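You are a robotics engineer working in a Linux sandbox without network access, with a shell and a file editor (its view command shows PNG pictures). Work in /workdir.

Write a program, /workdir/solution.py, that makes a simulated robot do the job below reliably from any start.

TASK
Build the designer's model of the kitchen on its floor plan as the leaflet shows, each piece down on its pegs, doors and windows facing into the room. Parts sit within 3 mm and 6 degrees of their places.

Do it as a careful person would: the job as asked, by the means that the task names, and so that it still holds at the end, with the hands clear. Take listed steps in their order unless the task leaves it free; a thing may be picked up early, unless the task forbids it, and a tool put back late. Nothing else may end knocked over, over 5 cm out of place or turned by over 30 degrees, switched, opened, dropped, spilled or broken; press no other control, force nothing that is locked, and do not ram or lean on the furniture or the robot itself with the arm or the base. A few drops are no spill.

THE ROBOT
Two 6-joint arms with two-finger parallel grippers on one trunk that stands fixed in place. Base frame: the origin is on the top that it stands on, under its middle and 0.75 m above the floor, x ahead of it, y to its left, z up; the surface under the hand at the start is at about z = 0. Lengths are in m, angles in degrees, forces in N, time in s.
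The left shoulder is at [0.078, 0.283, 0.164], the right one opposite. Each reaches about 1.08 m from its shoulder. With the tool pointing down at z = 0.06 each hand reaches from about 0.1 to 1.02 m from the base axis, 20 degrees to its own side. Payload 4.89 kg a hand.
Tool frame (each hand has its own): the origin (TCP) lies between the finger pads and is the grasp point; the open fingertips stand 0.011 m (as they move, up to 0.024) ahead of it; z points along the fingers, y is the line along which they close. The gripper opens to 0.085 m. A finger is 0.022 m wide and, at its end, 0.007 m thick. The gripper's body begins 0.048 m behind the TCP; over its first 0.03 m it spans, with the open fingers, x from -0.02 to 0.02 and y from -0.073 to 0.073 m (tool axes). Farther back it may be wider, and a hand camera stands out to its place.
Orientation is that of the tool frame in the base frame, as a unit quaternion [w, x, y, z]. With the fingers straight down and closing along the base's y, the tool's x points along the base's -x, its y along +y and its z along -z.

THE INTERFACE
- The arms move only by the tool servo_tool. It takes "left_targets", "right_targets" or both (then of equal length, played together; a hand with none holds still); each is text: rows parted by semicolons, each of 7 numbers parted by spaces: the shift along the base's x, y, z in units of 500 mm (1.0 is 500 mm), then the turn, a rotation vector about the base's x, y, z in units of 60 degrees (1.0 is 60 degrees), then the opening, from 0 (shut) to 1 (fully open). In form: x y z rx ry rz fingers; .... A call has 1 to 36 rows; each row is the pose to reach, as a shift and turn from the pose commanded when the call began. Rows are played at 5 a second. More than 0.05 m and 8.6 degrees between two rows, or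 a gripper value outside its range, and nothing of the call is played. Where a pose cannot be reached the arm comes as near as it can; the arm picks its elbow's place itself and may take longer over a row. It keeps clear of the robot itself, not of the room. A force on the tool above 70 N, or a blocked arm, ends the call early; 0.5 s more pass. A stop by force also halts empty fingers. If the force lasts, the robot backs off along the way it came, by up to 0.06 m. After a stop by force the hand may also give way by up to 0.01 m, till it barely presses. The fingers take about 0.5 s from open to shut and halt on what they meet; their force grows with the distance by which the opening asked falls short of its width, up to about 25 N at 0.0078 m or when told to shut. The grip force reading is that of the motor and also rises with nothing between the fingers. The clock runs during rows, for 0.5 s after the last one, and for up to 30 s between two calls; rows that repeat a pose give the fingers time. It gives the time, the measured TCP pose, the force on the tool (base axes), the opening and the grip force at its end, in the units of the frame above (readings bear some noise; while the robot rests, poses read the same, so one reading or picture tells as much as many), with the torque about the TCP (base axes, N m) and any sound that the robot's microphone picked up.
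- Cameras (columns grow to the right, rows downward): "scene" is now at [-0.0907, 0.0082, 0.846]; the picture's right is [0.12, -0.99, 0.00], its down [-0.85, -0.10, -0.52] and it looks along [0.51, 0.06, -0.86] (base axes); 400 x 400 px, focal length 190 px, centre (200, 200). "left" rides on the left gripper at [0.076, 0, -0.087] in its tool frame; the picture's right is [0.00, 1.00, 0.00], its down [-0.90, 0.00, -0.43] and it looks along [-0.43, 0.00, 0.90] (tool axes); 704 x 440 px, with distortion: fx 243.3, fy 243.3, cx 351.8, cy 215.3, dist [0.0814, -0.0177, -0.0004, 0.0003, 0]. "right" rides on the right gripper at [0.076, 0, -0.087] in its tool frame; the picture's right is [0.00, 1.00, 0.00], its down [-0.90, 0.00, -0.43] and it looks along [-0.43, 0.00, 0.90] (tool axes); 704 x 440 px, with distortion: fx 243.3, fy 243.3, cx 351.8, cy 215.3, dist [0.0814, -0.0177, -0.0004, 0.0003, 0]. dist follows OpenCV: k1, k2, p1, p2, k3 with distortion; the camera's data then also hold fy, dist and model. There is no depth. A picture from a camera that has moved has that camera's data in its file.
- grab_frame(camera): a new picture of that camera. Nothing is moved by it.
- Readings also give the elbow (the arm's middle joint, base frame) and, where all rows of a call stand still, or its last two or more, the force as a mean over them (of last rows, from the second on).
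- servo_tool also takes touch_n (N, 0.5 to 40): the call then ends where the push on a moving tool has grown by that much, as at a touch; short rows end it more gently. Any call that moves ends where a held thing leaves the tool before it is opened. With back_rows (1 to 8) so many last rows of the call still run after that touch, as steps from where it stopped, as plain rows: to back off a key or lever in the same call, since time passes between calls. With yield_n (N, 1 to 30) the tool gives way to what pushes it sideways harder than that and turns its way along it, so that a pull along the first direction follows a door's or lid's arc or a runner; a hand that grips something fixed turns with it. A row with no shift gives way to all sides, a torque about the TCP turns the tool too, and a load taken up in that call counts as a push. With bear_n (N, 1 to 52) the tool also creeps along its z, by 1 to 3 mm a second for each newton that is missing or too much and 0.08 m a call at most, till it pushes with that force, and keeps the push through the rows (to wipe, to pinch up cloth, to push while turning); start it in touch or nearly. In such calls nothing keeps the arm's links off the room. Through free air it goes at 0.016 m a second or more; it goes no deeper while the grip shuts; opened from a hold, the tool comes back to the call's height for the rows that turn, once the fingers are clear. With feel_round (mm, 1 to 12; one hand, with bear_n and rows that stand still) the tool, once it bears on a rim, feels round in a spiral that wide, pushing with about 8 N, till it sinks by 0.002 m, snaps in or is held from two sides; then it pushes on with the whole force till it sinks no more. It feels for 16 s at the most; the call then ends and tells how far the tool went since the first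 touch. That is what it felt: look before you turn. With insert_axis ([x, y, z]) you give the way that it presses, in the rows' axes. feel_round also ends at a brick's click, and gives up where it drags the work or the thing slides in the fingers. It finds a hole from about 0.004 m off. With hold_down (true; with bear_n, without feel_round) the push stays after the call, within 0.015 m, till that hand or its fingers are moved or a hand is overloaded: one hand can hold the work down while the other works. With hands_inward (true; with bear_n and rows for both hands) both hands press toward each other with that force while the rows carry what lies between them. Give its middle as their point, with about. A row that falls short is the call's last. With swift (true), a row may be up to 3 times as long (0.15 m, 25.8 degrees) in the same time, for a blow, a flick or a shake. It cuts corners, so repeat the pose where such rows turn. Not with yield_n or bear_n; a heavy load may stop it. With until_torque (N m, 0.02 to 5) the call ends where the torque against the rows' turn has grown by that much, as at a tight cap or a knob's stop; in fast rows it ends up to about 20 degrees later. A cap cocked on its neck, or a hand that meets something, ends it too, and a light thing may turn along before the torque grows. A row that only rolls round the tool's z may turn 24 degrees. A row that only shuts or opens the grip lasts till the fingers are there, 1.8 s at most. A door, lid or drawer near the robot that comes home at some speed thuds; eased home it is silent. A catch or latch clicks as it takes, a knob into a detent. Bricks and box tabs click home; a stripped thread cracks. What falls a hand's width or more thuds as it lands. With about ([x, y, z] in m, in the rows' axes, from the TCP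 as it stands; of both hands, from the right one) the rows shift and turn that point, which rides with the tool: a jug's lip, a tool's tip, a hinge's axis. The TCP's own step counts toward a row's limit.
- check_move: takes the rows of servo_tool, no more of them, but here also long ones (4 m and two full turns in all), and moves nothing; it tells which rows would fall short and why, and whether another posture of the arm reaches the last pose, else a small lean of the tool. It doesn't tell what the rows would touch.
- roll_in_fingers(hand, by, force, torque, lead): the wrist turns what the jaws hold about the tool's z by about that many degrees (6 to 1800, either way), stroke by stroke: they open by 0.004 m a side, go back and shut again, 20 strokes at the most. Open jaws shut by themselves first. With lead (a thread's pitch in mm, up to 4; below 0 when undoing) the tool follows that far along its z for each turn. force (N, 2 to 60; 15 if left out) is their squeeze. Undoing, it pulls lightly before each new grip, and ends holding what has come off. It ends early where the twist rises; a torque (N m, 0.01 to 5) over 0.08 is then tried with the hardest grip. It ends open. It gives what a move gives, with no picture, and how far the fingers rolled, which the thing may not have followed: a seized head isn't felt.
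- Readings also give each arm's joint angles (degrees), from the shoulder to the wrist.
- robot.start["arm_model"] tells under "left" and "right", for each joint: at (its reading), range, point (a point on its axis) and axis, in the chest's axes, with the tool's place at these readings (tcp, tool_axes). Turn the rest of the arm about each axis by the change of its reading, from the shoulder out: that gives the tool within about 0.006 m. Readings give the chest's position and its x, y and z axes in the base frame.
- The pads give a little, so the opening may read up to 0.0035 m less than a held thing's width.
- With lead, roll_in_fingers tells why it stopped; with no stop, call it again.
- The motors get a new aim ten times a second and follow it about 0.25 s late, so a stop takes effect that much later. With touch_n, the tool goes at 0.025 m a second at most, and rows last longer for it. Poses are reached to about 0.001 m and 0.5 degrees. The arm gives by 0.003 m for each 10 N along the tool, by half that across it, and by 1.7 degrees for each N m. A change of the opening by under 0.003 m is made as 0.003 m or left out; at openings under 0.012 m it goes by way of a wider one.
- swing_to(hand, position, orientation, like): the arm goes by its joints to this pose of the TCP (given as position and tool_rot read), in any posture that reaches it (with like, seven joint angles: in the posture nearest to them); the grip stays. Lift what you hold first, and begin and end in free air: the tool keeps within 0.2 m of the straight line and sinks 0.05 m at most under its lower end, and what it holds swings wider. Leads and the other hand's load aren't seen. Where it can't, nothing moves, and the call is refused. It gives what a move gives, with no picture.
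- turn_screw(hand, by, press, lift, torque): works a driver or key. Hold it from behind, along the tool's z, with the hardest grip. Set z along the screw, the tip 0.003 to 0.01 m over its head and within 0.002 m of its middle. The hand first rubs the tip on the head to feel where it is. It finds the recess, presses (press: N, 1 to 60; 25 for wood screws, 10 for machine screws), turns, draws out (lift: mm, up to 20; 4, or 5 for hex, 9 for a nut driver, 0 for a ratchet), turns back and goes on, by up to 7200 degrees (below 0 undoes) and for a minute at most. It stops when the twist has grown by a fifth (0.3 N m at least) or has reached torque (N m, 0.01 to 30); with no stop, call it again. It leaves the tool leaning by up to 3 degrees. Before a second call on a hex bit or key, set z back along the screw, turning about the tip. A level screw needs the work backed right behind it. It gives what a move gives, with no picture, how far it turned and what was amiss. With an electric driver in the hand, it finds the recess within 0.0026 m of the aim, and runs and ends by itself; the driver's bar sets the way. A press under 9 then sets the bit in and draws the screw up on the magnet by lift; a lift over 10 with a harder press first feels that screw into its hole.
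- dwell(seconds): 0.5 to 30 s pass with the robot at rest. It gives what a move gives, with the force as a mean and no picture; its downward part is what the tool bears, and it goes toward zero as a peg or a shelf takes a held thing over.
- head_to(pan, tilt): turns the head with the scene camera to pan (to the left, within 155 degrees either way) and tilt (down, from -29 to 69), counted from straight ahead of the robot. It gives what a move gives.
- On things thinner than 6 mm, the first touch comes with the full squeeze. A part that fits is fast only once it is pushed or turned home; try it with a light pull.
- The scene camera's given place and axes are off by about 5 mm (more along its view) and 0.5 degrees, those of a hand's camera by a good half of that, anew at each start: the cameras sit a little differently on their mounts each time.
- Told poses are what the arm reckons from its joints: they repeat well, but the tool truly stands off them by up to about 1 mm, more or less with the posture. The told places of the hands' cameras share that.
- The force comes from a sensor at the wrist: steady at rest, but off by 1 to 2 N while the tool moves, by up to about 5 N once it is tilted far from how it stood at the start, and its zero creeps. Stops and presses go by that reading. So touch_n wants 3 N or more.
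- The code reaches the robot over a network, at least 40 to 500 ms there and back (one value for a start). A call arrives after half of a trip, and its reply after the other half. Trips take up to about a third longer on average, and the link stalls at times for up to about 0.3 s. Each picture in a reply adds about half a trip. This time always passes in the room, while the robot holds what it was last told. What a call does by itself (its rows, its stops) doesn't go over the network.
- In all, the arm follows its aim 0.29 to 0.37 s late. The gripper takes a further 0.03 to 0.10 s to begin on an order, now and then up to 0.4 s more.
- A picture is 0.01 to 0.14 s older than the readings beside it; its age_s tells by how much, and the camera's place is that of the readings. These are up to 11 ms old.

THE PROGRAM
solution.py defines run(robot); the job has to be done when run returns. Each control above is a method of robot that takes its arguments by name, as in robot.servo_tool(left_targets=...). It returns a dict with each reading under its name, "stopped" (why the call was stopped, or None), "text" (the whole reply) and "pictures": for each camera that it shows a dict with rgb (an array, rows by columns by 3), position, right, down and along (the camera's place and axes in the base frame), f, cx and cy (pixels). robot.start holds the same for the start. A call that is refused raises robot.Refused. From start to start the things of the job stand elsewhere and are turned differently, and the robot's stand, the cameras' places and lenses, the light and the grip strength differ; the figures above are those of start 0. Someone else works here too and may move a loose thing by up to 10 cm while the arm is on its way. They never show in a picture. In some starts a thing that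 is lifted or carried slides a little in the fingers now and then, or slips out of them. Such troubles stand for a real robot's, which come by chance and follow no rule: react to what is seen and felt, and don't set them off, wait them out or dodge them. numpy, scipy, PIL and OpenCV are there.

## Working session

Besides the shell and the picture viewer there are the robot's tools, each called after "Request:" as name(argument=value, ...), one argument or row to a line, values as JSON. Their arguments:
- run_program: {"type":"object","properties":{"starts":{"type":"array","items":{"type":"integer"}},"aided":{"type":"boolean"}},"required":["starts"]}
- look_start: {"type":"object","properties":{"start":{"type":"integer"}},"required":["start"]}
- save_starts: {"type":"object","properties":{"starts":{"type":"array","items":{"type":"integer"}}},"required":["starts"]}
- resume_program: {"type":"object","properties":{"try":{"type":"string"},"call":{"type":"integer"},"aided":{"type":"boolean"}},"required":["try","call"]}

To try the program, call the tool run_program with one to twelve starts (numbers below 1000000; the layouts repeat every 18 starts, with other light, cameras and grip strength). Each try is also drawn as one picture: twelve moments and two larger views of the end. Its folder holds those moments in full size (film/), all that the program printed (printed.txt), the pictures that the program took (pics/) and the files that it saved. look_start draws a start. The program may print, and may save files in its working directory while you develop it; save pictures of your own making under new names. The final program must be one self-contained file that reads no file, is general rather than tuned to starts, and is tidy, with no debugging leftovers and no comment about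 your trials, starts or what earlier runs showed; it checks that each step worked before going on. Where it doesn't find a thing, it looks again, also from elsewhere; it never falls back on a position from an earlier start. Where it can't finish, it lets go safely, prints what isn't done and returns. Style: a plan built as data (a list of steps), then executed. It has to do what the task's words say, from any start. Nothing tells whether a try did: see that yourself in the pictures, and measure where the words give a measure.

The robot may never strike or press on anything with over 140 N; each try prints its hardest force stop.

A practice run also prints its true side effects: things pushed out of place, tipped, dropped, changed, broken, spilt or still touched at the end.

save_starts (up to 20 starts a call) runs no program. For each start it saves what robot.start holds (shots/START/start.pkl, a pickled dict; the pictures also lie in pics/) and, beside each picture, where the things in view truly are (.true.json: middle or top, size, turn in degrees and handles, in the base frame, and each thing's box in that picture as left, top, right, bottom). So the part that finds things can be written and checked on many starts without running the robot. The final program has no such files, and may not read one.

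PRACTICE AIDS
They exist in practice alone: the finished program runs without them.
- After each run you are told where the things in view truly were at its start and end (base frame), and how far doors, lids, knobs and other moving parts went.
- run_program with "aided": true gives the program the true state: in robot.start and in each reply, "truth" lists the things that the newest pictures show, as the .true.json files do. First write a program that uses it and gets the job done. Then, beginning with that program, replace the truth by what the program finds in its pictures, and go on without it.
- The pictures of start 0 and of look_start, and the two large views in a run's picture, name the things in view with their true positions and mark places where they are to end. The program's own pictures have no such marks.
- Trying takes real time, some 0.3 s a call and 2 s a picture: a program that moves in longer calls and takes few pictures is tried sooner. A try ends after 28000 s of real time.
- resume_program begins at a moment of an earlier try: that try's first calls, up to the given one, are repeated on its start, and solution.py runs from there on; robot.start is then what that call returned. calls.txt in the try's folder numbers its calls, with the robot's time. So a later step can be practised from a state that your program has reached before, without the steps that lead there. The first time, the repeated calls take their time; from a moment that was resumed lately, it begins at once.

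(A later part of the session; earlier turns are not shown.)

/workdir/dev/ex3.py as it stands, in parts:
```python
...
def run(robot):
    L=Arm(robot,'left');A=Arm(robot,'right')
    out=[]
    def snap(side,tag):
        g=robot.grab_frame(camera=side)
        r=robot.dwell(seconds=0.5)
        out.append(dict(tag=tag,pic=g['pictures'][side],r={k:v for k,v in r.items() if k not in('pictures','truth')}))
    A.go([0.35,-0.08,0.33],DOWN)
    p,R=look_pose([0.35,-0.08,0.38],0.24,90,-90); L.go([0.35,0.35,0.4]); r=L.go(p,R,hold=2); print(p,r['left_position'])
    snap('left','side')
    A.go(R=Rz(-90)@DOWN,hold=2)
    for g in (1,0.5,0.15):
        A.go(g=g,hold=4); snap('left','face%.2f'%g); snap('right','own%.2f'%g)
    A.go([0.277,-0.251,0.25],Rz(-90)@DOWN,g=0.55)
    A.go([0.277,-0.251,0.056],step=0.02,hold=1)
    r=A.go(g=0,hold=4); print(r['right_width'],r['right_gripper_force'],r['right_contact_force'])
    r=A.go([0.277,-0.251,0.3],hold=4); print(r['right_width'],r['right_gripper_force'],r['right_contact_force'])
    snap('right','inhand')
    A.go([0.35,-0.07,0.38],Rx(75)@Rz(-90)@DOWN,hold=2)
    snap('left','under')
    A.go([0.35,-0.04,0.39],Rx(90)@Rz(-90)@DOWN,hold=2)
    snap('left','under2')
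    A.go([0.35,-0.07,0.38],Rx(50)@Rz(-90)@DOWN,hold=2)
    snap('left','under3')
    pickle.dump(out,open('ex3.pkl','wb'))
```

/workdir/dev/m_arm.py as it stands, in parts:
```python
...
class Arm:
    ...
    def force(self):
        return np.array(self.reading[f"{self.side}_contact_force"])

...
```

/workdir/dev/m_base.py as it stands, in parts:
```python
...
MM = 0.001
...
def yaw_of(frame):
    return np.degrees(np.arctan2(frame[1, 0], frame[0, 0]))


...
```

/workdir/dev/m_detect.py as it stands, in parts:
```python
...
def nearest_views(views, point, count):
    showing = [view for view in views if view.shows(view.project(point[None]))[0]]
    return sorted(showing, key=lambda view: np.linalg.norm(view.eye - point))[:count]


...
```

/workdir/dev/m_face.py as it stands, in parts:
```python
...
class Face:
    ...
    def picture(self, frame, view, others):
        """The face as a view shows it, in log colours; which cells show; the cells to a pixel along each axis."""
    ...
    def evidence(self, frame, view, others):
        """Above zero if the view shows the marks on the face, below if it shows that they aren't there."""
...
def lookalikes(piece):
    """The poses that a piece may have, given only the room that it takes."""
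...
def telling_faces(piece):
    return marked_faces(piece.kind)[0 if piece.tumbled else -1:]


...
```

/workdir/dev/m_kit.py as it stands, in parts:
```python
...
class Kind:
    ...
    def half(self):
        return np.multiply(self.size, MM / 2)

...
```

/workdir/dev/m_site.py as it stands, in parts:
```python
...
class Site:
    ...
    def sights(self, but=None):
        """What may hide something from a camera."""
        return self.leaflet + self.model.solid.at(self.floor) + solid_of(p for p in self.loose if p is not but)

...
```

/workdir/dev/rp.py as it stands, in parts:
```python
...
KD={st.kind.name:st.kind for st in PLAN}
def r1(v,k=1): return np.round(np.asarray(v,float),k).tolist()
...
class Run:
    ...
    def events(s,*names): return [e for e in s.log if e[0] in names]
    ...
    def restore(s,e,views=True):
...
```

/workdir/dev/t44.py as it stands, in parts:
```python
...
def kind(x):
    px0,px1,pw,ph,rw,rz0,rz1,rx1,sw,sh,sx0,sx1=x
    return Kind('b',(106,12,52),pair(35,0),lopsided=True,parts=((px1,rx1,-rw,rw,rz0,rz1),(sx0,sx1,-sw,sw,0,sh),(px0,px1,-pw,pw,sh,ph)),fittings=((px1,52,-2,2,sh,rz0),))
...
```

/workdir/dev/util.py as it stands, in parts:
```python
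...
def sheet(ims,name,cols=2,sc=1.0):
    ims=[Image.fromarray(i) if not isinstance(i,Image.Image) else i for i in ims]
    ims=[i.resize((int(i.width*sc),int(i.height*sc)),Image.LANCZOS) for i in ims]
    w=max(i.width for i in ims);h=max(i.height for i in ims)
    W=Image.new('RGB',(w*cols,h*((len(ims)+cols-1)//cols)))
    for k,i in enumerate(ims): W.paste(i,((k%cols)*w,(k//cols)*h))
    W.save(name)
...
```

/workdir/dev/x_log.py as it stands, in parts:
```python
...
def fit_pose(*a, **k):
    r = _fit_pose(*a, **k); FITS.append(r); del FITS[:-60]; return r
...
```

```bash
cd /workdir/dev; cat rp.py show.sh dv.py ed.py t75.py; cat dry.py | head -80
```

```text
from dv import *
import util
KD={st.kind.name:st.kind for st in PLAN}
def r1(v,k=1): return np.round(np.asarray(v,float),k).tolist()
FIXED=pickle.load(open('/workdir/dev/mounts.pkl','rb'))
class Run:
    def __init__(s,name):
        s.dir=glob.glob(f'/workdir/runs/{name}')[0]; s.log=pickle.load(open(s.dir+'/log.pkl','rb'))
        s.files=sorted([f for f in glob.glob(s.dir+'/pics/*.png') if not os.path.basename(f).startswith('000')],key=lambda f:int(os.path.basename(f).split('_')[0]))
        s.pics=[e for e in s.log if e[0]=='pic']; s.start=pickle.load(open('/workdir/shots/0/start.pkl','rb')); s.next=0
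    class Refused(Exception): pass
    def grab_frame(s,camera):
        f=s.files[s.next]; assert camera in f,(f,camera); s.next+=1; return dict(pictures={camera:util.load(f)})
    def events(s,*names): return [e for e in s.log if e[0] in names]
    def view(s,i,mounts=None):
        _,cam,truth,arms=s.pics[i]; b=Builder(s); keep=s.next; s.next=i
        for a in b.arms: a.reading,a.mount=arms[a.side]; a.mount=s.mounts()[a.side] if mounts is None else mounts[a.side]
        v=[a for a in b.arms if a.side==cam][0].look(); v.number=i; v.side=cam; v.tool=tool_of(arms[cam][0],cam); s.next=keep
        return v
    def mounts(s): return FIXED.get(os.path.basename(s.dir)) or {k:v[1] for k,v in s.pics[-1][3].items()}
    def truth(s,i): return s.pics[i][2]
    def at(s,t,*names): return min(s.events(*names),key=lambda e:abs(e[1]['t']-t))
    def restore(s,e,views=True):
        d=e[1]; b=Builder(s); s.next=d['pic']; site=b.site=Site(d['floor'],np.eye(4),[s.view(i) for i in d['views']] if views else [])
        site.leaflet=Boxes(**d['leaflet']); site.bare_racks=Boxes(**d['racks']); site.built=tuple(PLAN[i] for i in d['built'])
        def mk(p): return Piece(**{k:(KD[v] if k=='kind' else v) for k,v in p.items() if k in Piece.__dataclass_fields__})
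        site.loose=[mk(p) for p in d['loose']]; site.lost=[mk(p) for p in d['lost']]
        for a in b.arms:
            x=d['arms'][a.side]; a.reading,a.aim,a.mount,a.opening=x['reading'],x['aim'],x['mount'],x['opening']
            if x['load']:
                l=x['load']; a.load=Load(Piece(KD[l['name']],np.eye(4)),Transfer(a,Grip(**l['grip']),np.eye(4),l['goal'],0,l['release'],None),l['hold'])
        b.by={a.side:a for a in b.arms}; b.step=d['step'] is not None and PLAN[d['step']]
        return b
def overlay(v,items,centre,half=90,sc=4,g=1.0):
    c=np.clip(v.project(centre[None])[0].astype(int),half,np.array(v.rgb.shape[1::-1])-half); x0,y0=c-half
    im=cv2.resize(gam(v.rgb[y0:y0+2*half,x0:x0+2*half].clip(0,255),g),None,fx=sc,fy=sc,interpolation=cv2.INTER_CUBIC)
    for pts,col in items:
        for p in v.project(pts):
            q=np.round((p-[x0,y0]+0.5)*sc-0.5).astype(int)
            if 0<=q[0]<im.shape[1] and 0<=q[1]<im.shape[0]: im[q[1]:q[1]+2,q[0]:q[0]+2]=col
    return im
def seen_pts(outline,v,frame,others): return apply(frame,outline.points[outline.seen(v,frame,others)])
#!/bin/bash
# usage: show.sh run_dir [from_time] [lines]: printed.txt without repeats
awk -v T=${2:-0} '{ if ($1+0>0) t=$1+0; if (t>=T && $0!=p) print substr($0,1,200); p=$0 }' /workdir/runs/$1/printed.txt | head -${3:-100}
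import sys,pickle,glob,time,os
sys.path.insert(0,'/workdir/dev')
from util import sheet,gam,Image
MODS=[m for m in ['base','solid','body','view','kit','floor','face','detect','arm','plan','grip','site','move','find','hand','work'] if os.path.exists(f'/workdir/dev/m_{m}.py')]
exec(compile(''.join(open(f'/workdir/dev/m_{m}.py').read() for m in MODS),'sol','exec'),globals())
SH={'left':np.array([0.06,0.42,0.164]),'right':np.array([0.06,-0.42,0.164])}
def tool_of(r,side):
    q=r[side+'_tool_rot']; return pose(r[side+'_position'],Rotation.from_quat([*q[1:],q[0]]).as_matrix())
def survey(s): return pickle.load(open(f'/workdir/runs/{"007" if s<9 else "008"}_start{s}/survey.pkl','rb'))
def mkview(x,mount=np.zeros(6)):
    r=x['r'];side=x['side'];other='left' if side=='right' else 'right'
    cov=[hand_at(tool_of(r,side),r[side+'_width'])[:-2].grown(0.001),hand_at(tool_of(r,other),r[other+'_width'])]+[posture_for(SH[k],tool_of(r,k)).links for k in SH]
    v=View(x['pic'],mount,cov); v.side=side; return v
def truth(o):
    d={}
    for x in o:
        for t in x['truth'] or []: d[(t['name'].replace('model ',''),tuple(t['centre']))]=t
    return d
def draw(v,pts,col=(255,0,0),im=None,sc=2):
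    if im is None: im=cv2.resize(v.rgb.astype(np.uint8),None,fx=sc,fy=sc,interpolation=cv2.INTER_CUBIC)
    for p in v.project(pts): 
        q=np.round((p+0.5)*sc-0.5).astype(int)
        if 0<=q[0]<im.shape[1] and 0<=q[1]<im.shape[0]: im[q[1]:q[1]+1+(sc>2),q[0]:q[0]+1+(sc>2)]=col
    return im
def sub(f,a,b,n=1):
    f='/workdir/dev/'+f; s=open(f).read(); assert s.count(a)>=1,(f,a); assert n==0 or s.count(a)==n,(s.count(a),a); open(f,'w').write(s.replace(a,b))
from rp import *
R=Run(sys.argv[1]); ims=[]
for i in map(int,sys.argv[2:]):
    v=R.view(i); im=gam(v.rgb.clip(0,255),1.0).copy()
    cv2.putText(im,str(i),(5,20),0,0.7,(255,255,0),2); ims.append(im)
sheet(ims,'/workdir/o.png',2,1.0)
from t8 import *
import t24, traceback, copy
KD={st.kind.name:st.kind for st in PLAN}
def layout(s):
    P=[Piece(KD[p.kind.name],p.pose,faced=True) for p in t24.pieces_of(s)]
    if s==2: P.append(Piece(PANTRY,flat_pose(0.253,0.151,0.0335,-173)@pose((0,0,0),turn(90*Y))@pose(-PANTRY.middle),tumbled=True))
    if s==5: P.append(Piece(PANTRY,flat_pose(0.355,-0.577,0,30)))
    if s==11: P.append(Piece(CROWN,flat_pose(-0.04,-0.299,0,-22)))
    if s==14: P.append(Piece(COUNTER,[flat_pose(*t['centre'][:2],0,t['yaw']) for k,t in truth(survey(s)).items() if 'counter' in k[0]][0]))
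    if s==16:
        p=[q for q in P if q.kind is PATIO_WALL][0].pose; P.append(Piece(WINDOW_WALL,p@pose((0.05,0,0))))
    return P
class Fake:
    class Refused(Exception): pass
    def __init__(s):
        s.start=pickle.load(open('shots/0/start.pkl','rb')); s.r=dict(s.start); s.t=0; s.shut={}
    def servo_tool(s,left_targets=None,right_targets=None,**o):
        side='left' if left_targets else 'right'; rows=np.array([r.split() for r in (left_targets or right_targets).split(';')],float)
        assert len(rows)<=36
        d=np.diff(np.vstack([np.zeros(6),rows[:,:6]]),axis=0); assert np.linalg.norm(d[:,:3],axis=1).max()<=0.1
        R=Rotation.from_rotvec(np.radians(60*np.vstack([np.zeros(3),rows[:,3:6]]))); assert np.degrees((R[1:]*R[:-1].inv()).magnitude()).max()<8.6
        T=tool_of(s.r,side); T=pose(T[:3,3]+rows[-1,:3]*0.5,turn(rows[-1,3:6]*60)@T[:3,:3]); q=Rotation.from_matrix(T[:3,:3]).as_quat()
        s.r=dict(s.r); s.r[side+'_position']=T[:3,3]; s.r[side+'_tool_rot']=[q[3],*q[:3]]; s.r[side+'_width']=max(rows[-1,6]*0.085,s.shut.get(side,0) if rows[-1,6]==0 else 0)
        s.t+=len(rows)/5+0.8; return s.r
class Dummy: pass
def look(self):
    v=Dummy(); v.eye=apply(self.tool,CAMERA_AT); v.camera=None; self.robot.t+=0.5; return v
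Arm.look=look
Site.note=lambda s,v:None
Site.register=lambda s,*a:np.eye(4)
Arm.falls_short=lambda s,e:False
Load.fit=lambda s,v,tool,o:Fit(tool@s.hold,None,np.ones(99,bool),np.zeros(99,int))
class Dry(Builder):
    def survey(self):
        s=self.s; self.site=site=Site(CAL[s]['F'],CAL[s]['B'],[]); site.loose=layout(s)
        for p in site.loose: p.sure=p.faced=True
        for a in self.arms: a.move(survey_poses(a)[1][-1])
    def face(self,p): p.faced=True
    def examine(self,p): p.sure=True
    def sight_load(self,arm,w): return arm.load.fit([],arm.tool,None).pose
    def stands(self,a,s): return True
    def watch(self,arm,g,e):
        r=super().watch(arm,g,e); k=arm.load.piece.kind; n=g[:3,:3]@arm.load.across
        ray=e[-1]-apply(g,k.middle) if r else Z
        if not r or abs(unit(ray)@n)<0.55 or np.linalg.norm(ray)>0.3: print('   watch',k.name,r,'broadside %.2f dist %.2f'%(abs(unit(ray)@n),np.linalg.norm(ray)),flush=True)
        return r
    def set_down(self,a,g):
        print('   set down',a.load.piece.kind.name,g[:3,3].round(2)); super().set_down(a,g)
    def pick(self,p,t):
        self.robot.shut[t.arm.side]=t.grip.width; g=t.grip
        lean=lambda f:np.degrees(np.arccos(np.clip(-(f@g.tool)[2,2],-1,1)))
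        m=g.merit(p.kind,(p.pose,t.goal))
        if VERB or (m<0.3 and p.kind is not HUTCH_WALL) or t.opening-g.width<0.009 or t.arm.shoulder[1]*p.middle[1]<0: print('  ',p.kind.name,t.arm.side,'w%.0f o%.0f'%(g.width/MM,t.opening/MM),'contact',(g.contact/MM).round(),'spread %.1f'%(g.spread/MM),'lean %.0f %.0f'%(lean(p.pose),lean(t.goal)),'merit %.2f'%m,'park',[k for k,q in enumerate(t.arm.other.parks) if q is t.park],'shun',len(self.shunned),flush=True)
        super().pick(p,t)
import dv; dv.TRIES=4
VERB='-v' in sys.argv
if __name__=='__main__':
  for s in [int(a) for a in sys.argv[1:] if a!='-v']:
    rb=Fake(); b=Dry(rb); b.s=s; t0=time.time(); print('layout',s,flush=True)
    try:
        b.survey()
        for st in b.ordered(PLAN):
            t1=time.time(); b.carry_out(st)
            if time.time()-t1>8: print('     slow',st.kind.name,round(time.time()-t1),flush=True)
        b.inspect(); b.finish()
    except (GivingUp,Trouble) as e: print('  FAILED',e)
    print('  cpu',round(time.time()-t0),'robot',round(rb.t),flush=True)
```

```bash
cd /workdir; ls runs/018_start6; head -c 5000 runs/018_start6/printed.txt
```

```text
calls.txt
film
film.png
log.pkl
pics
printed.txt
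solution.py
   23 calibrate 0.99 [2.8,3.1,-0.8] [0.2,-0.05,0.23]
   53 calibrate 0.99 [2.8,3.0,-0.9] [0.19,0.01,0.01]
   73 calibrate 0.99 [0.1,-1.4,-0.5] [0.03,0.08,0.1]
  102 calibrate 1.00 [0.3,-1.3,-0.7] [0.04,0.01,0.23]
  102 survey [0.365,0.004] -92.6 missing [] []
  142 face drawer chest True looks 1
  142 PICK drawer chest right [0.29,-0.24,0.02] w33 o49 contact [-0.0,0.0,35.0] lean 0 merit 1.00
  155   over 0.94 true-est [-0.4,0.1,0.0] 0
  177   sight* 0.96 0.95 0.99/0.99/177 at [0.5,0.2,15.6][0.4,-0.1,0.3] slid [0.4,0.1,-0.9][0.1,0.1,0.1] sd0.3 true [0.0,-0.5,-0.4] 0
  181   sight* 0.92 0.95 0.98/0.98/178 at [-0.3,-0.3,8.4][-0.2,-0.1,-0.2] slid [0.3,0.2,-0.7][0.1,0.0,0.1] sd0.3 true [0.4,-0.3,-0.2] -0
  190   push True [0.1,-0.3,0.3] -0.1 [0.4,-0.3,0.5] -0.4 [0.2,-0.1,0.3] -0.3 [-0.5,-1.7,4.1] 1.2
  190   sight* 0.89 0.95 0.97/0.98/137 at [-0.2,0.1,-0.2][-0.0,0.2,-0.2] slid [0.5,0.1,-1.0][-0.0,0.2,0.0] sd0.3 true [-0.1,-1.1,-0.8] -0
  195   stands drawer chest True 0.95/0.93/77 [-0.3,0.1,-0.2][0.0,0.2,-0.2] looks 0 true [-0.2,-0.5,0.0] -0
  195 PICK fridge left [0.55,0.28,0.05] w50 o66 contact [0.0,-0.0,83.0] lean 0 merit 1.00
  213   over 0.94 true-est [-0.8,-0.3,0.0] 0
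  238   sight* 0.94 0.88 0.95/0.96/194 at [0.4,0.3,15.4][-0.1,-0.3,0.1] slid [-0.3,-0.3,-0.1][-0.4,0.1,-0.1] sd0.2 true [-0.7,0.4,0.3] 0
  242   sight* 0.95 0.89 0.96/0.97/189 at [-0.1,0.4,7.9][-0.1,0.1,0.1] slid [-0.0,-0.4,-0.0][-0.2,-0.1,-0.1] sd0.2 true [-0.7,0.1,-0.4] 0
  251   push True [-0.3,-0.1,-0.1] 0.0 [-0.5,-0.1,-0.3] -0.2 [-0.6,-0.2,-0.2] 0.1 [0.1,0.4,3.7] 1.1
  251   sight* 0.96 0.88 0.98/0.99/145 at [-0.1,0.3,-0.1][-0.0,0.1,0.1] slid [-0.0,-0.4,-0.4][-0.1,-0.1,-0.1] sd0.2 true [-0.5,0.1,-0.4] 0
  256   stands fridge True 0.96/0.96/112 [-0.2,0.5,-0.7][0.0,0.1,0.2] looks 0 true [0.3,0.0,-0.0] 1
  256 PICK beadboard niche right [0.36,-0.26,0.01] w18 o34 contact [-0.0,0.0,18.0] lean 0 merit 0.82
  274   over 0.89 true-est [-0.4,0.1,0.5] -180
  304   sight* 0.95 0.96 0.91/0.89/137 at [1.1,-0.1,16.3][0.2,-0.1,0.3] slid [0.3,0.1,-0.5][0.1,-0.1,0.0] sd0.3 true [-0.7,-0.7,0.6] -180
  308   sight* 0.91 0.97 0.94/0.93/122 at [-0.3,0.4,7.8][0.0,-0.3,-0.2] slid [-0.5,0.2,0.0][0.1,-0.2,0.0] sd0.3 true [0.1,-0.5,0.7] 180
  317   push True [-0.1,-0.5,0.2] 0.2 [-0.4,-0.5,0.0] 0.2 [0.2,0.2,0.0] 0.0 [0.1,0.1,2.8] 1.4
  317   sight* 0.97 0.97 0.86/0.84/132 at [-0.1,-0.1,0.2][0.1,0.0,-0.2] slid [-0.3,0.1,-0.8][-0.0,-0.3,0.0] sd0.3 true [0.1,-0.5,0.3] 180
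  322   stands beadboard niche True 1.00/1.00/68 [0.3,0.0,-0.6][0.0,-0.2,-0.1] looks 0 true [0.1,-0.2,0.5] 180
  339 face fridge cupboard True looks 1
  339 PICK fridge cupboard left [0.65,0.35,0.02] w50 o66 contact [0.0,-0.0,17.0] lean 0 merit 1.00
  350   over 0.95 true-est [-0.4,-0.7,-0.0] -0
  377   sight* 0.96 0.97 0.95/0.90/103 at [-0.0,0.5,16.4][-0.5,0.1,-0.4] slid [-0.2,0.2,0.5][-0.3,0.1,-0.2] sd0.3 true [-0.4,0.2,-0.2] -0
  381   sight* 0.95 0.96 0.96/0.95/105 at [0.1,-0.3,7.7][0.1,0.1,0.2] slid [-0.0,-0.0,-0.0][-0.2,0.1,-0.1] sd0.3 true [0.5,0.2,0.2] 0
  390   push True [0.0,-0.4,-0.2] 0.6 [0.2,-0.6,-0.3] -0.1 [0.2,-0.5,-0.1] -0.0 [0.0,-0.1,2.8] 1.2
  390   sight* 0.95 0.97 0.96/0.95/103 at [-0.3,-0.3,0.1][-0.2,-0.1,0.3] slid [-0.4,0.2,0.3][-0.4,0.2,-0.1] sd0.3 true [0.5,0.0,-0.1] 0
  394   stands fridge cupboard True 0.97/0.96/96 [-0.0,0.0,-0.3][-0.5,-0.1,0.3] looks 0 true [0.4,-0.1,0.0] 1
  394 PICK pantry right [0.57,-0.27,0.06] w33 o49 contact [-0.0,0.0,112.0] lean 0 merit 0.94
  416   over 0.96 true-est [-0.4,0.1,0.5] 0
  447   sight* 0.96 0.95 0.83/0.90/142 at [8.4,0.6,91.8][0.0,0.5,0.0] slid [0.1,0.2,-0.1][-0.1,0.1,0.0] sd0.3 true [-0.4,0.7,1.0] -0
  456   sight* 0.98 0.96 0.94/0.96/109 at [-0.4,0.5,8.0][0.4,-0.1,-0.1] slid [-0.4,0.3,0.1][0.1,0.1,-0.0] sd0.5 true [-0.3,0.2,-0.1] -0
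  466   push True [1.0,-0.8,1.3] 0.3 [0.4,-1.1,3.0] 1.3 [0.7,-0.7,-0.2] 0.1 [0.3,-0.8,3.1] 1.3
  466   sight* 0.96 0.96 0.86/0.85/94 at [0.5,-0.1,-0.0][-0.0,-0.3,-0.2] slid [-0.4,0.1,0.2][0.0,-0.1,-0.0] sd0.9 true [-0.3,0.2,0.8] -0
  470   stands pantry True 0.97/0.97/37 [0.7,-0.0,0.1][0.0,-0.4,0.1] looks 0 true [-0.7,-0.4,0.5] -0
  470 PICK china cupboard right [0.41,-0.27,0.02] w22 o38 contact [-0.0,0.0,32.0] lean 0 merit 1.00
  487   over 0.93 true-est [-0.0,-0.1,0.5] -0
  512   sight* 0.93 0.93 0.98/0.98/138 at [8.9,-0.1,16.4][-0.1,0.1,0.4] slid [-0.0,-0.3,0.1][0.1,0.1,0.3] sd0.2 true [-0.2,0.5,0.4] 0
  517   sight* 0.96 0.91 0.94/0.93/112 at [-0.2,0.1,8.0][-0.1,-0.1,-0.3] slid [-0.0,0.2,-0.3][0.1,-0.1,0.0] sd0.2 true [-0.4,-0.0,0.4] -0
  527   push True [-0.4,0.2,0.4] -0.1 [-0.5,0.1,0.1] -0.3 [-0.4,0.1,0.1] -0.3 [-0.7,-0.1,3.1] 1.0
  527   sight* 0.96 0.92 0.95/0.96/107 at [-0.1,0.3,-0.1][0.2,-0.0,0.2] slid [0.4,-0.1,-0.2][0.0,-0.0,0.0] sd0.2 true [-0.8,0.2,0.6] 0
  531   stands china cupboard True 0.97/0.98/70 [0.4,0.2,-0.4][-0.1,-0.3,-0.0] looks 0 true [0.3,0.4,0.5] 1
  550 face pantry True looks 1
  550 PICK pantry right [0.58,-0.38,0.06] w33 o49 contact [-0.0,0.0,110.0] lean 0 merit 1.00
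  559   
```

```bash
cd /workdir; cat > dev/t80.py <<'E'
from rp import *
R=Run(sys.argv[1]); name=sys.argv[2]
e=[e for e in R.events('face') if e[2][0]==name][0]; b=R.restore(e); site=b.site
p=[p for p in site.loose if p.kind.name==name][0]; others=site.sights(p); kind=p.kind; poses=lookalikes(p); ims=[]
print('faced',p.faced,'yaw',yaw_of(p.pose))
for view in nearest_views(site.views,p.middle,8):
    fits=[fit_pose(kind.outline,[view],f,(MM,MM,MM,.1,.1,.5),(2,1.5),others) for f in poses]
    out=[]
    for fit in fits:
        for face in telling_faces(p):
            c,sh,gr=face.picture(fit.pose,view,others)
            out.append('%.2f sh%.2f n%d gr%s'%(face.evidence(fit.pose,view,others),fit.share,sh.sum(),None if gr is None else r1(gr)))
            if sh.sum()>100:
                im=cv2.resize(((np.exp(c)-20)*(0.4+0.6*sh[...,None])).clip(0,255).astype(np.uint8)[::-1],None,fx=3,fy=3); cv2.putText(im,'%d %d'%(view.number,len(out)-1),(5,20),0,0.7,(255,255,0),2); ims.append(im)
    print(view.number,'d%.2f'%np.linalg.norm(view.eye-p.middle),out)
sheet(ims,'/workdir/o.png',3,1.0)
E
python dev/t80.py 018_start6 "beadboard niche"
```

```text
faced False yaw 79.83274445311038
22 d0.20 ['0.00 sh0.98 n0 grNone', '0.03 sh0.98 n4847 gr[5.1, 2.8]']
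20 d0.26 ['0.00 sh0.67 n0 grNone', '-0.48 sh0.67 n7097 gr[2.4, 2.3]']
21 d0.30 ['0.00 sh0.97 n0 grNone', '-0.00 sh0.97 n1521 gr[13.5, 4.7]']
9 d0.37 ['0.00 sh0.97 n0 grNone', '-0.00 sh0.97 n3537 gr[8.7, 3.4]']
5 d0.39 ['0.00 sh0.84 n0 gr[19.6, 3.6]', '0.00 sh0.84 n0 grNone']
3 d0.39 ['0.00 sh0.97 n0 grNone', '0.00 sh0.97 n0 grNone']
8 d0.39 ['0.00 sh0.89 n23 gr[17.3, 8.1]', '0.00 sh0.89 n0 grNone']
4 d0.40 ['0.00 sh0.92 n0 grNone', '-0.00 sh0.92 n1785 gr[13.2, 5.2]']
```

View /workdir/o.png

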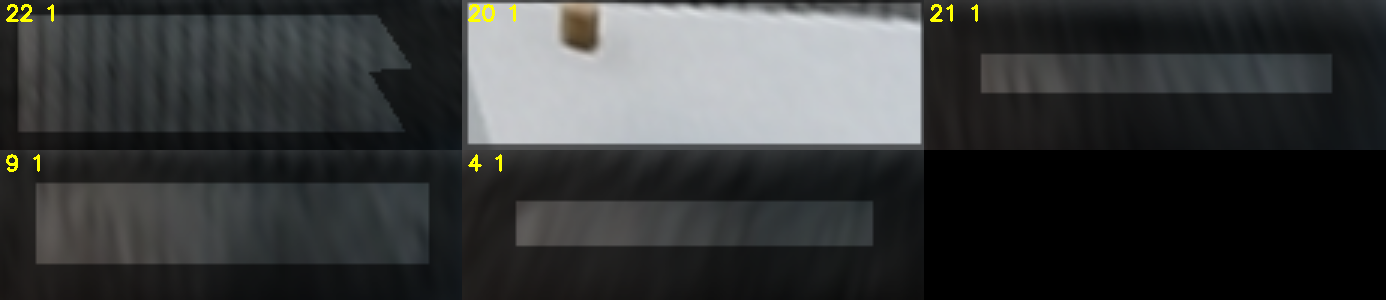

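```bash
cd /workdir; cat dev/t79.py; python dev/t79.py 014 015 016 017 018 2>&1 | cut -c1-200 | tail -60
```

```text
import re,sys,glob,ast
for d in sorted(sum((glob.glob(f'/workdir/runs/{p}*') for p in sys.argv[1:]),[])):
    cur=None; n=0; out=[]
    for l in open(d+'/printed.txt'):
        if 'PICK' in l: cur=re.sub(r'\[[^\]]*\] w',' w',l.strip(),1)[:100]; n+=1; shown=False
        m=re.search(r'slid (\[[^\]]*\])(\[[^\]]*\])',l)
        if m and not shown:
            a,b=map(ast.literal_eval,m.groups())
            if max(map(abs,a))>2.2 or max(map(abs,b))>2: out.append((cur,l.split()[0],a,b)); shown=True
        if ('left the fingers' in l or "show in the hand" in l) and not shown: out.append((cur,l.strip()[-30:])); shown=True
    print('==',d.split('/')[-1],n,'picks')
    for o in out[:6]: print('  ',*o)
/workdir/dev/t79.py:5: DeprecationWarning: 'count' is passed as positional argument
  if 'PICK' in l: cur=re.sub(r'\[[^\]]*\] w',' w',l.strip(),1)[:100]; n+=1; shown=False
== 014_start0 9 picks
== 014_start10 8 picks
== 015_start4 0 picks
== 016_start4 0 picks
== 017_start0 14 picks
   541 PICK beadboard niche right  w18 o34 contact [-0.0,0.0,14.0] lean 0 merit 0.94 588 [-0.7, -0.1, 2.3] [-0.3, -0.0, 0.1]
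   756 PICK china cupboard right  w22 o38 contact [-0.0,0.0,32.0] lean 0 merit 1.00 818 [0.3, -0.5, -2.7] [-0.1, 0.3, 0.0]
   1141 PICK sink unit left  w32 o48 contact [0.0,0.0,26.0] lean 0 merit 1.00 1192 [-0.4, -1.0, 6.9] [-0.1, -0.0, 0.3]
   1227 PICK balustrade right  w12 o28 contact [-0.0,0.0,47.0] lean 0 merit 0.69 lustrade has left the fingers.
   1303 PICK balustrade right  w52 o68 contact [2.0,3.0,26.0] lean 33 merit -0.22 lustrade has left the fingers.
== 017_start1 19 picks
   599 PICK crown molding right  w33 o49 contact [22.0,0.0,9.0] lean 33 merit -0.15 634 [1.9, 0.4, 3.5] [0.1, 2.8, 0.0]
   970 PICK balustrade right  w12 o28 contact [-0.0,0.0,47.0] lean 0 merit 0.69 1058 [-0.6, 0.1, 2.4] [0.0, -0.1, -0.3]
   1202 PICK pedal bin right  w16 o32 contact [0.0,-0.0,15.0] lean 0 merit 0.57 1251 [-0.3, -2.6, -1.3] [6.1, -0.0, -0.0]
   1390 PICK hutch wall left  w12 o28 contact [55.0,0.0,125.0] lean 0 merit -0.33 1452 [3.1, 0.2, -0.8] [0.2, 0.0, 0.1]
   1532 PICK patio door wall right  w12 o28 contact [0.0,0.0,110.0] lean 0 merit 1.00 1604 [-0.4, 3.1, 0.3] [-0.6, 0.0, -0.5]
   1784 PICK window wall right  w12 o28 contact [0.0,0.0,95.0] lean 0 merit 1.00 1871 [-0.1, -1.8, 0.8] [9.3, -0.0, -0.3]
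== 017_start11 23 picks
== 017_start12 8 picks
   366 PICK pantry right  w33 o49 contact [-0.0,0.0,112.0] lean 0 merit 0.94 421 [-2.3, 0.2, -0.3] [-0.0, 0.3, -0.3]
   445 PICK china cupboard right  w22 o38 contact [0.0,0.0,32.0] lean 0 merit 1.00 488 [1.2, -0.2, 2.3] [-0.3, -0.6, -0.0]
   545 PICK crown molding right  w33 o49 contact [-1.0,0.0,9.0] lean 22 merit 0.47 573 [4.8, 0.1, 1.1] [0.0, -1.8, -0.3]
== 017_start2 108 picks
== 017_start5 3 picks
== 018_start0 19 picks
   522 PICK pantry right  w33 o49 contact [-0.0,0.0,112.0] lean 0 merit 0.94 576 [-0.2, 0.2, -2.7] [0.1, -0.2, 0.0]
   684 PICK pantry right  w33 o49 contact [-0.0,0.0,110.0] lean 0 merit 1.00 724 [0.7, -0.3, -3.7] [-0.1, -0.1, 0.1]
   746 PICK crown molding left  w33 o49 contact [2.0,0.0,8.0] lean 12 merit 0.60 806 [-0.1, -0.2, -5.6] [-0.0, -2.3, 0.3]
   1002 PICK sink unit left  w32 o48 contact [0.0,0.0,26.0] lean 0 merit 1.00 1063 [-0.0, -0.4, -4.6] [-0.0, 0.1, -0.1]
   1312 PICK pedal bin right  w16 o32 contact [-1.0,0.0,18.0] lean 22 merit 0.40 1383 [-0.1, -0.0, 6.5] [-0.0, -0.4, -0.0]
== 018_start1 26 picks
   746 PICK crown molding right  w33 o49 contact [22.0,0.0,9.0] lean 33 merit -0.15 ding doesn't show in the hand.
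   2380 PICK hutch wall left  w12 o28 contact [55.0,0.0,136.0] lean 0 merit -1.05 2457 [1.7, -0.0, -1.8] [0.0, 8.2, -0.0]
== 018_start12 23 picks
   730 PICK knee wall right  w20 o36 contact [-0.0,0.0,43.0] lean 0 merit 1.00 768 [-0.7, -0.5, -5.2] [0.1, -0.4, 0.2]
   992 PICK balustrade right  w12 o28 contact [-0.0,0.0,47.0] lean 0 merit 0.69 1042 [-1.1, 0.2, -2.4] [0.1, -1.5, -0.3]
   1438 PICK hutch wall left  w12 o28 contact [55.0,0.0,136.0] lean 0 merit -1.05 tch wall has left the fingers.
   1580 PICK patio door wall right  w12 o28 contact [0.0,0.0,110.0] lean 0 merit 1.00 1661 [0.5, 1.7, -8.7] [-2.7, 0.0, 0.1]
== 018_start3 21 picks
== 018_start6 21 picks
   1629 PICK patio door wall right  w12 o28 contact [0.0,0.0,110.0] lean 0 merit 1.00 1692 [-0.1, -1.9, -3.1] [0.1, 0.3, -0.2]
== 018_start7 5 picks
```

```bash
cd /workdir; cat > dev/t81.py <<'E'
from rp import *
for name in sys.argv[1:]:
    R=Run(name); last=None
    for e in R.log:
        if e[0]=='note': last=e
        if e[0]=='lifted':
            side=e[2][0]; a=e[1]['arms'][side]; b=last[1]['arms'][side]
            if KD[a['load']['name']].half.prod()>1e-5: print(name,a['load']['name'],r1(np.subtract(a['reading'][side+'_contact_force'],b['reading'][side+'_contact_force']),2),r1(np.subtract(a['reading'][side+'_torque'],b['reading'][side+'_torque']),3),a['reading'][side+'_gripper_force'],'vol %.0f cm3'%(8e6*KD[a['load']['name']].half.prod()))
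E
python dev/t81.py 018_start6 018_start12; grep -n "hutch" -A8 runs/018_start6/printed.txt | cut -c1-190 | head -14;  grep -n "PICK hutch" -A8 runs/018_start12/printed.txt | cut -c1-190 | head -24
```

```text
018_start6 drawer chest [-0.1, 0.7, -1.1] [-0.12, -0.04, 0.01] 39.8 vol 130 cm3
018_start6 fridge [-0.3, 0.2, -1.3] [0.0, -0.01, -0.02] 39.4 vol 206 cm3
018_start6 pantry [-0.3, 0.1, -1.6] [-0.01, -0.03, 0.01] 39.8 vol 111 cm3
018_start6 china cupboard [0.0, 0.3, -1.2] [-0.03, 0.01, -0.01] 39.6 vol 82 cm3
018_start6 pantry [0.0, -0.1, -1.1] [0.03, -0.03, -0.01] 39.1 vol 111 cm3
018_start6 knee wall [0.0, -0.3, -1.1] [0.03, 0.03, -0.03] 39.7 vol 123 cm3
018_start6 island base [-0.1, 0.3, -1.3] [-0.01, 0.0, -0.02] 39.4 vol 244 cm3
018_start6 island base [0.4, -0.1, -1.8] [-0.01, 0.06, -0.03] 39.3 vol 244 cm3
018_start6 sink unit [-0.3, 0.0, -1.9] [0.0, -0.04, -0.03] 40.1 vol 174 cm3
018_start6 arch [-0.3, -0.1, -1.0] [0.02, -0.05, -0.01] 39.5 vol 195 cm3
018_start6 hutch wall [0.1, 0.2, -2.2] [-0.04, -0.1, 0.01] 39.8 vol 376 cm3
018_start6 patio door wall [-0.1, 0.5, -2.5] [-0.09, 0.02, 0.02] 39.9 vol 354 cm3
018_start6 window wall [0.0, -0.1, -2.0] [-0.01, 0.01, -0.02] 39.7 vol 312 cm3
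018_start12 drawer chest [-0.3, 0.5, -1.5] [-0.07, -0.03, 0.01] 31.7 vol 130 cm3
018_start12 fridge [0.4, 0.1, -2.1] [-0.01, 0.05, -0.02] 31.3 vol 206 cm3
018_start12 pantry [0.0, 0.1, -1.1] [-0.02, -0.01, 0.0] 31.8 vol 111 cm3
018_start12 china cupboard [-0.3, 0.2, -1.7] [-0.06, -0.07, -0.01] 31.7 vol 82 cm3
018_start12 pantry [-0.3, 0.2, -0.8] [-0.03, -0.02, -0.03] 31.8 vol 111 cm3
018_start12 knee wall [-0.5, 0.3, -1.3] [-0.04, -0.07, -0.02] 31.7 vol 123 cm3
018_start12 island base [0.0, 0.2, -2.3] [-0.03, 0.0, -0.02] 31.5 vol 244 cm3
018_start12 sink unit [0.5, 0.2, -1.7] [-0.02, 0.05, -0.02] 32.1 vol 174 cm3
018_start12 arch [0.0, -0.3, -1.7] [0.05, -0.02, -0.02] 32.1 vol 195 cm3
018_start12 hutch wall [-0.4, -0.6, -2.3] [0.09, -0.17, -0.03] 31.9 vol 376 cm3
018_start12 patio door wall [0.1, 0.2, -0.8] [-0.05, -0.01, -0.01] 31.7 vol 354 cm3
018_start12 window wall [-0.1, -0.1, -2.2] [0.02, -0.04, -0.02] 31.6 vol 312 cm3
175: 1548 PICK hutch wall left [0.38,0.47,0.08] w12 o28 contact [55.0,0.0,136.0] lean 0 merit -1.05
176- 1587   over 0.89 true-est [-0.4,0.1,0.0] -0
177- 1610   sight* 0.87 0.88 0.96/0.86/187 at [8.8,9.5,15.6][-0.1,-0.0,-0.1] slid [0.3,-0.2,-0.8][0.1,-0.3,0.0] sd0.6 true [0.2,0.0,-0.0] -0
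178- 1615   sight* 0.93 0.90 0.96/0.97/208 at [0.2,-1.0,8.3][-0.1,-0.0,-0.1] slid [-0.4,-0.0,-0.3][0.1,-0.2,-0.0] sd0.6 true [0.1,-0.3,0.5] -0
179- 1624   push True [0.1,-0.6,1.3] 0.2 [0.4,-0.2,0.1] -0.0 [0.5,-0.3,0.2] -0.0 [0.2,1.0,3.2] 1.3
180- 1624   sight* 0.93 0.90 0.99/0.98/207 at [0.1,0.2,-0.3][-0.3,0.0,0.2] slid [0.1,0.1,-0.8][0.1,-0.5,-0.1] sd0.8 true [-0.5,0.0,-0.3] 0
181: 1629   stands hutch wall True 1.00/1.00/120 [-0.9,0.1,-1.4][-0.1,0.1,0.1] looks 0 true [0.0,-0.4,-0.0] -179
182- 1629 PICK patio door wall right [0.39,-0.46,0.07] w12 o28 contact [0.0,0.0,110.0] lean 0 merit 1.00
183- 1651   over 0.97 true-est None
184- 1692   sight* 0.87 0.88 0.59/0.70/273 SLID 1.00/1.00/277 at [9.7,-9.8,12.8][0.3,-0.1,0.2] slid [-0.1,-1.9,-3.1][0.1,0.3,-0.2] sd0.4 true None
185- 1697   sight* 0.83 0.87 0.95/0.97/259 at [0.4,-0.7,7.7][-0.1,-0.0,0.2] slid [-0.2,-1.8,-4.6][0.2,0.2,-0.0] sd0.5 true None
186- 1704   push False [0.2,0.1,0.2] 0.2 [-0.5,0.0,1.7] 0.7 [-1.8,-0.1,4.5] 1.8
187- 1706   sight* 0.90 0.87 0.95/0.97/259 at [0.7,-0.4,9.3][-0.2,-0.0,0.1] slid [-0.1,-1.5,-5.0][0.1,0.4,-0.0] sd0.5 true None
188- 1716   push True [-0.5,0.2,0.1] -0.2 [-0.1,-0.3,1.1] 0.4 [-0.2,-0.4,0.2] -0.4 [-1.2,0.1,2.2] 0.9
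146: 1438 PICK hutch wall left [0.34,0.5,0.08] w12 o28 contact [55.0,0.0,136.0] lean 0 merit -1.05
147- 1474   over 0.74 true-est [-0.5,-0.7,0.0] -0
148- 1479 STOPPED stopped in row 6 (left hand): the held thing left the tool; the commanded pose is now the measured one
149-At the hutch wall: the hutch wall has left the fingers.
150- 1491 detect [0.12,0.56,0.28,0.72] missing [] [('patio', 91, '[0.377,-0.384,0.07]', '[0.0,0.0,1.0]'), ('hutch', 89, '[0.339,0.5,0.077]', '[0.0,0.0,1.0]'), ('hutch', 89, '[0.339,0.5,0.077
151: 1491 PICK hutch wall left [0.34,0.5,0.08] w12 o28 contact [55.0,0.0,136.0] lean 0 merit -1.05
152- 1526   over 0.84 true-est [0.2,0.3,1.3] -0
153- 1550   sight* 0.84 0.87 0.97/0.93/223 at [8.6,9.5,16.9][-0.2,-0.4,-0.1] slid [0.9,0.0,0.5][-0.1,0.3,-0.0] sd0.6 true [0.1,0.1,1.0] -0
154- 1554   sight* 0.89 0.85 0.87/0.86/219 at [1.0,-0.8,7.9][-0.3,-0.1,-0.1] slid [0.2,0.2,0.8][0.0,0.2,-0.1] sd0.7 true [-0.4,0.4,1.1] -0
155- 1563   push True [0.4,-0.1,1.0] 0.3 [0.6,-0.1,0.2] 0.0 [0.2,-0.5,0.1] 0.3 [0.7,0.1,2.9] 1.1
156- 1563   sight* 0.87 0.91 0.93/0.89/215 at [0.0,0.6,-0.4][0.1,0.1,0.2] slid [0.4,0.3,0.9][-0.1,0.2,0.1] sd0.9 true [-0.2,0.5,1.0] 0
157- 1567   stands hutch wall True 1.00/1.00/114 [-0.8,-0.0,-1.3][-0.0,0.2,-0.0] looks 0 true [-0.1,0.9,-0.0] -180
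158- 1580 face patio door wall True looks 1
159- 1580 PICK patio door wall right [0.38,-0.38,0.07] w12 o28 contact [0.0,0.0,110.0] lean 0 merit 1.00
```

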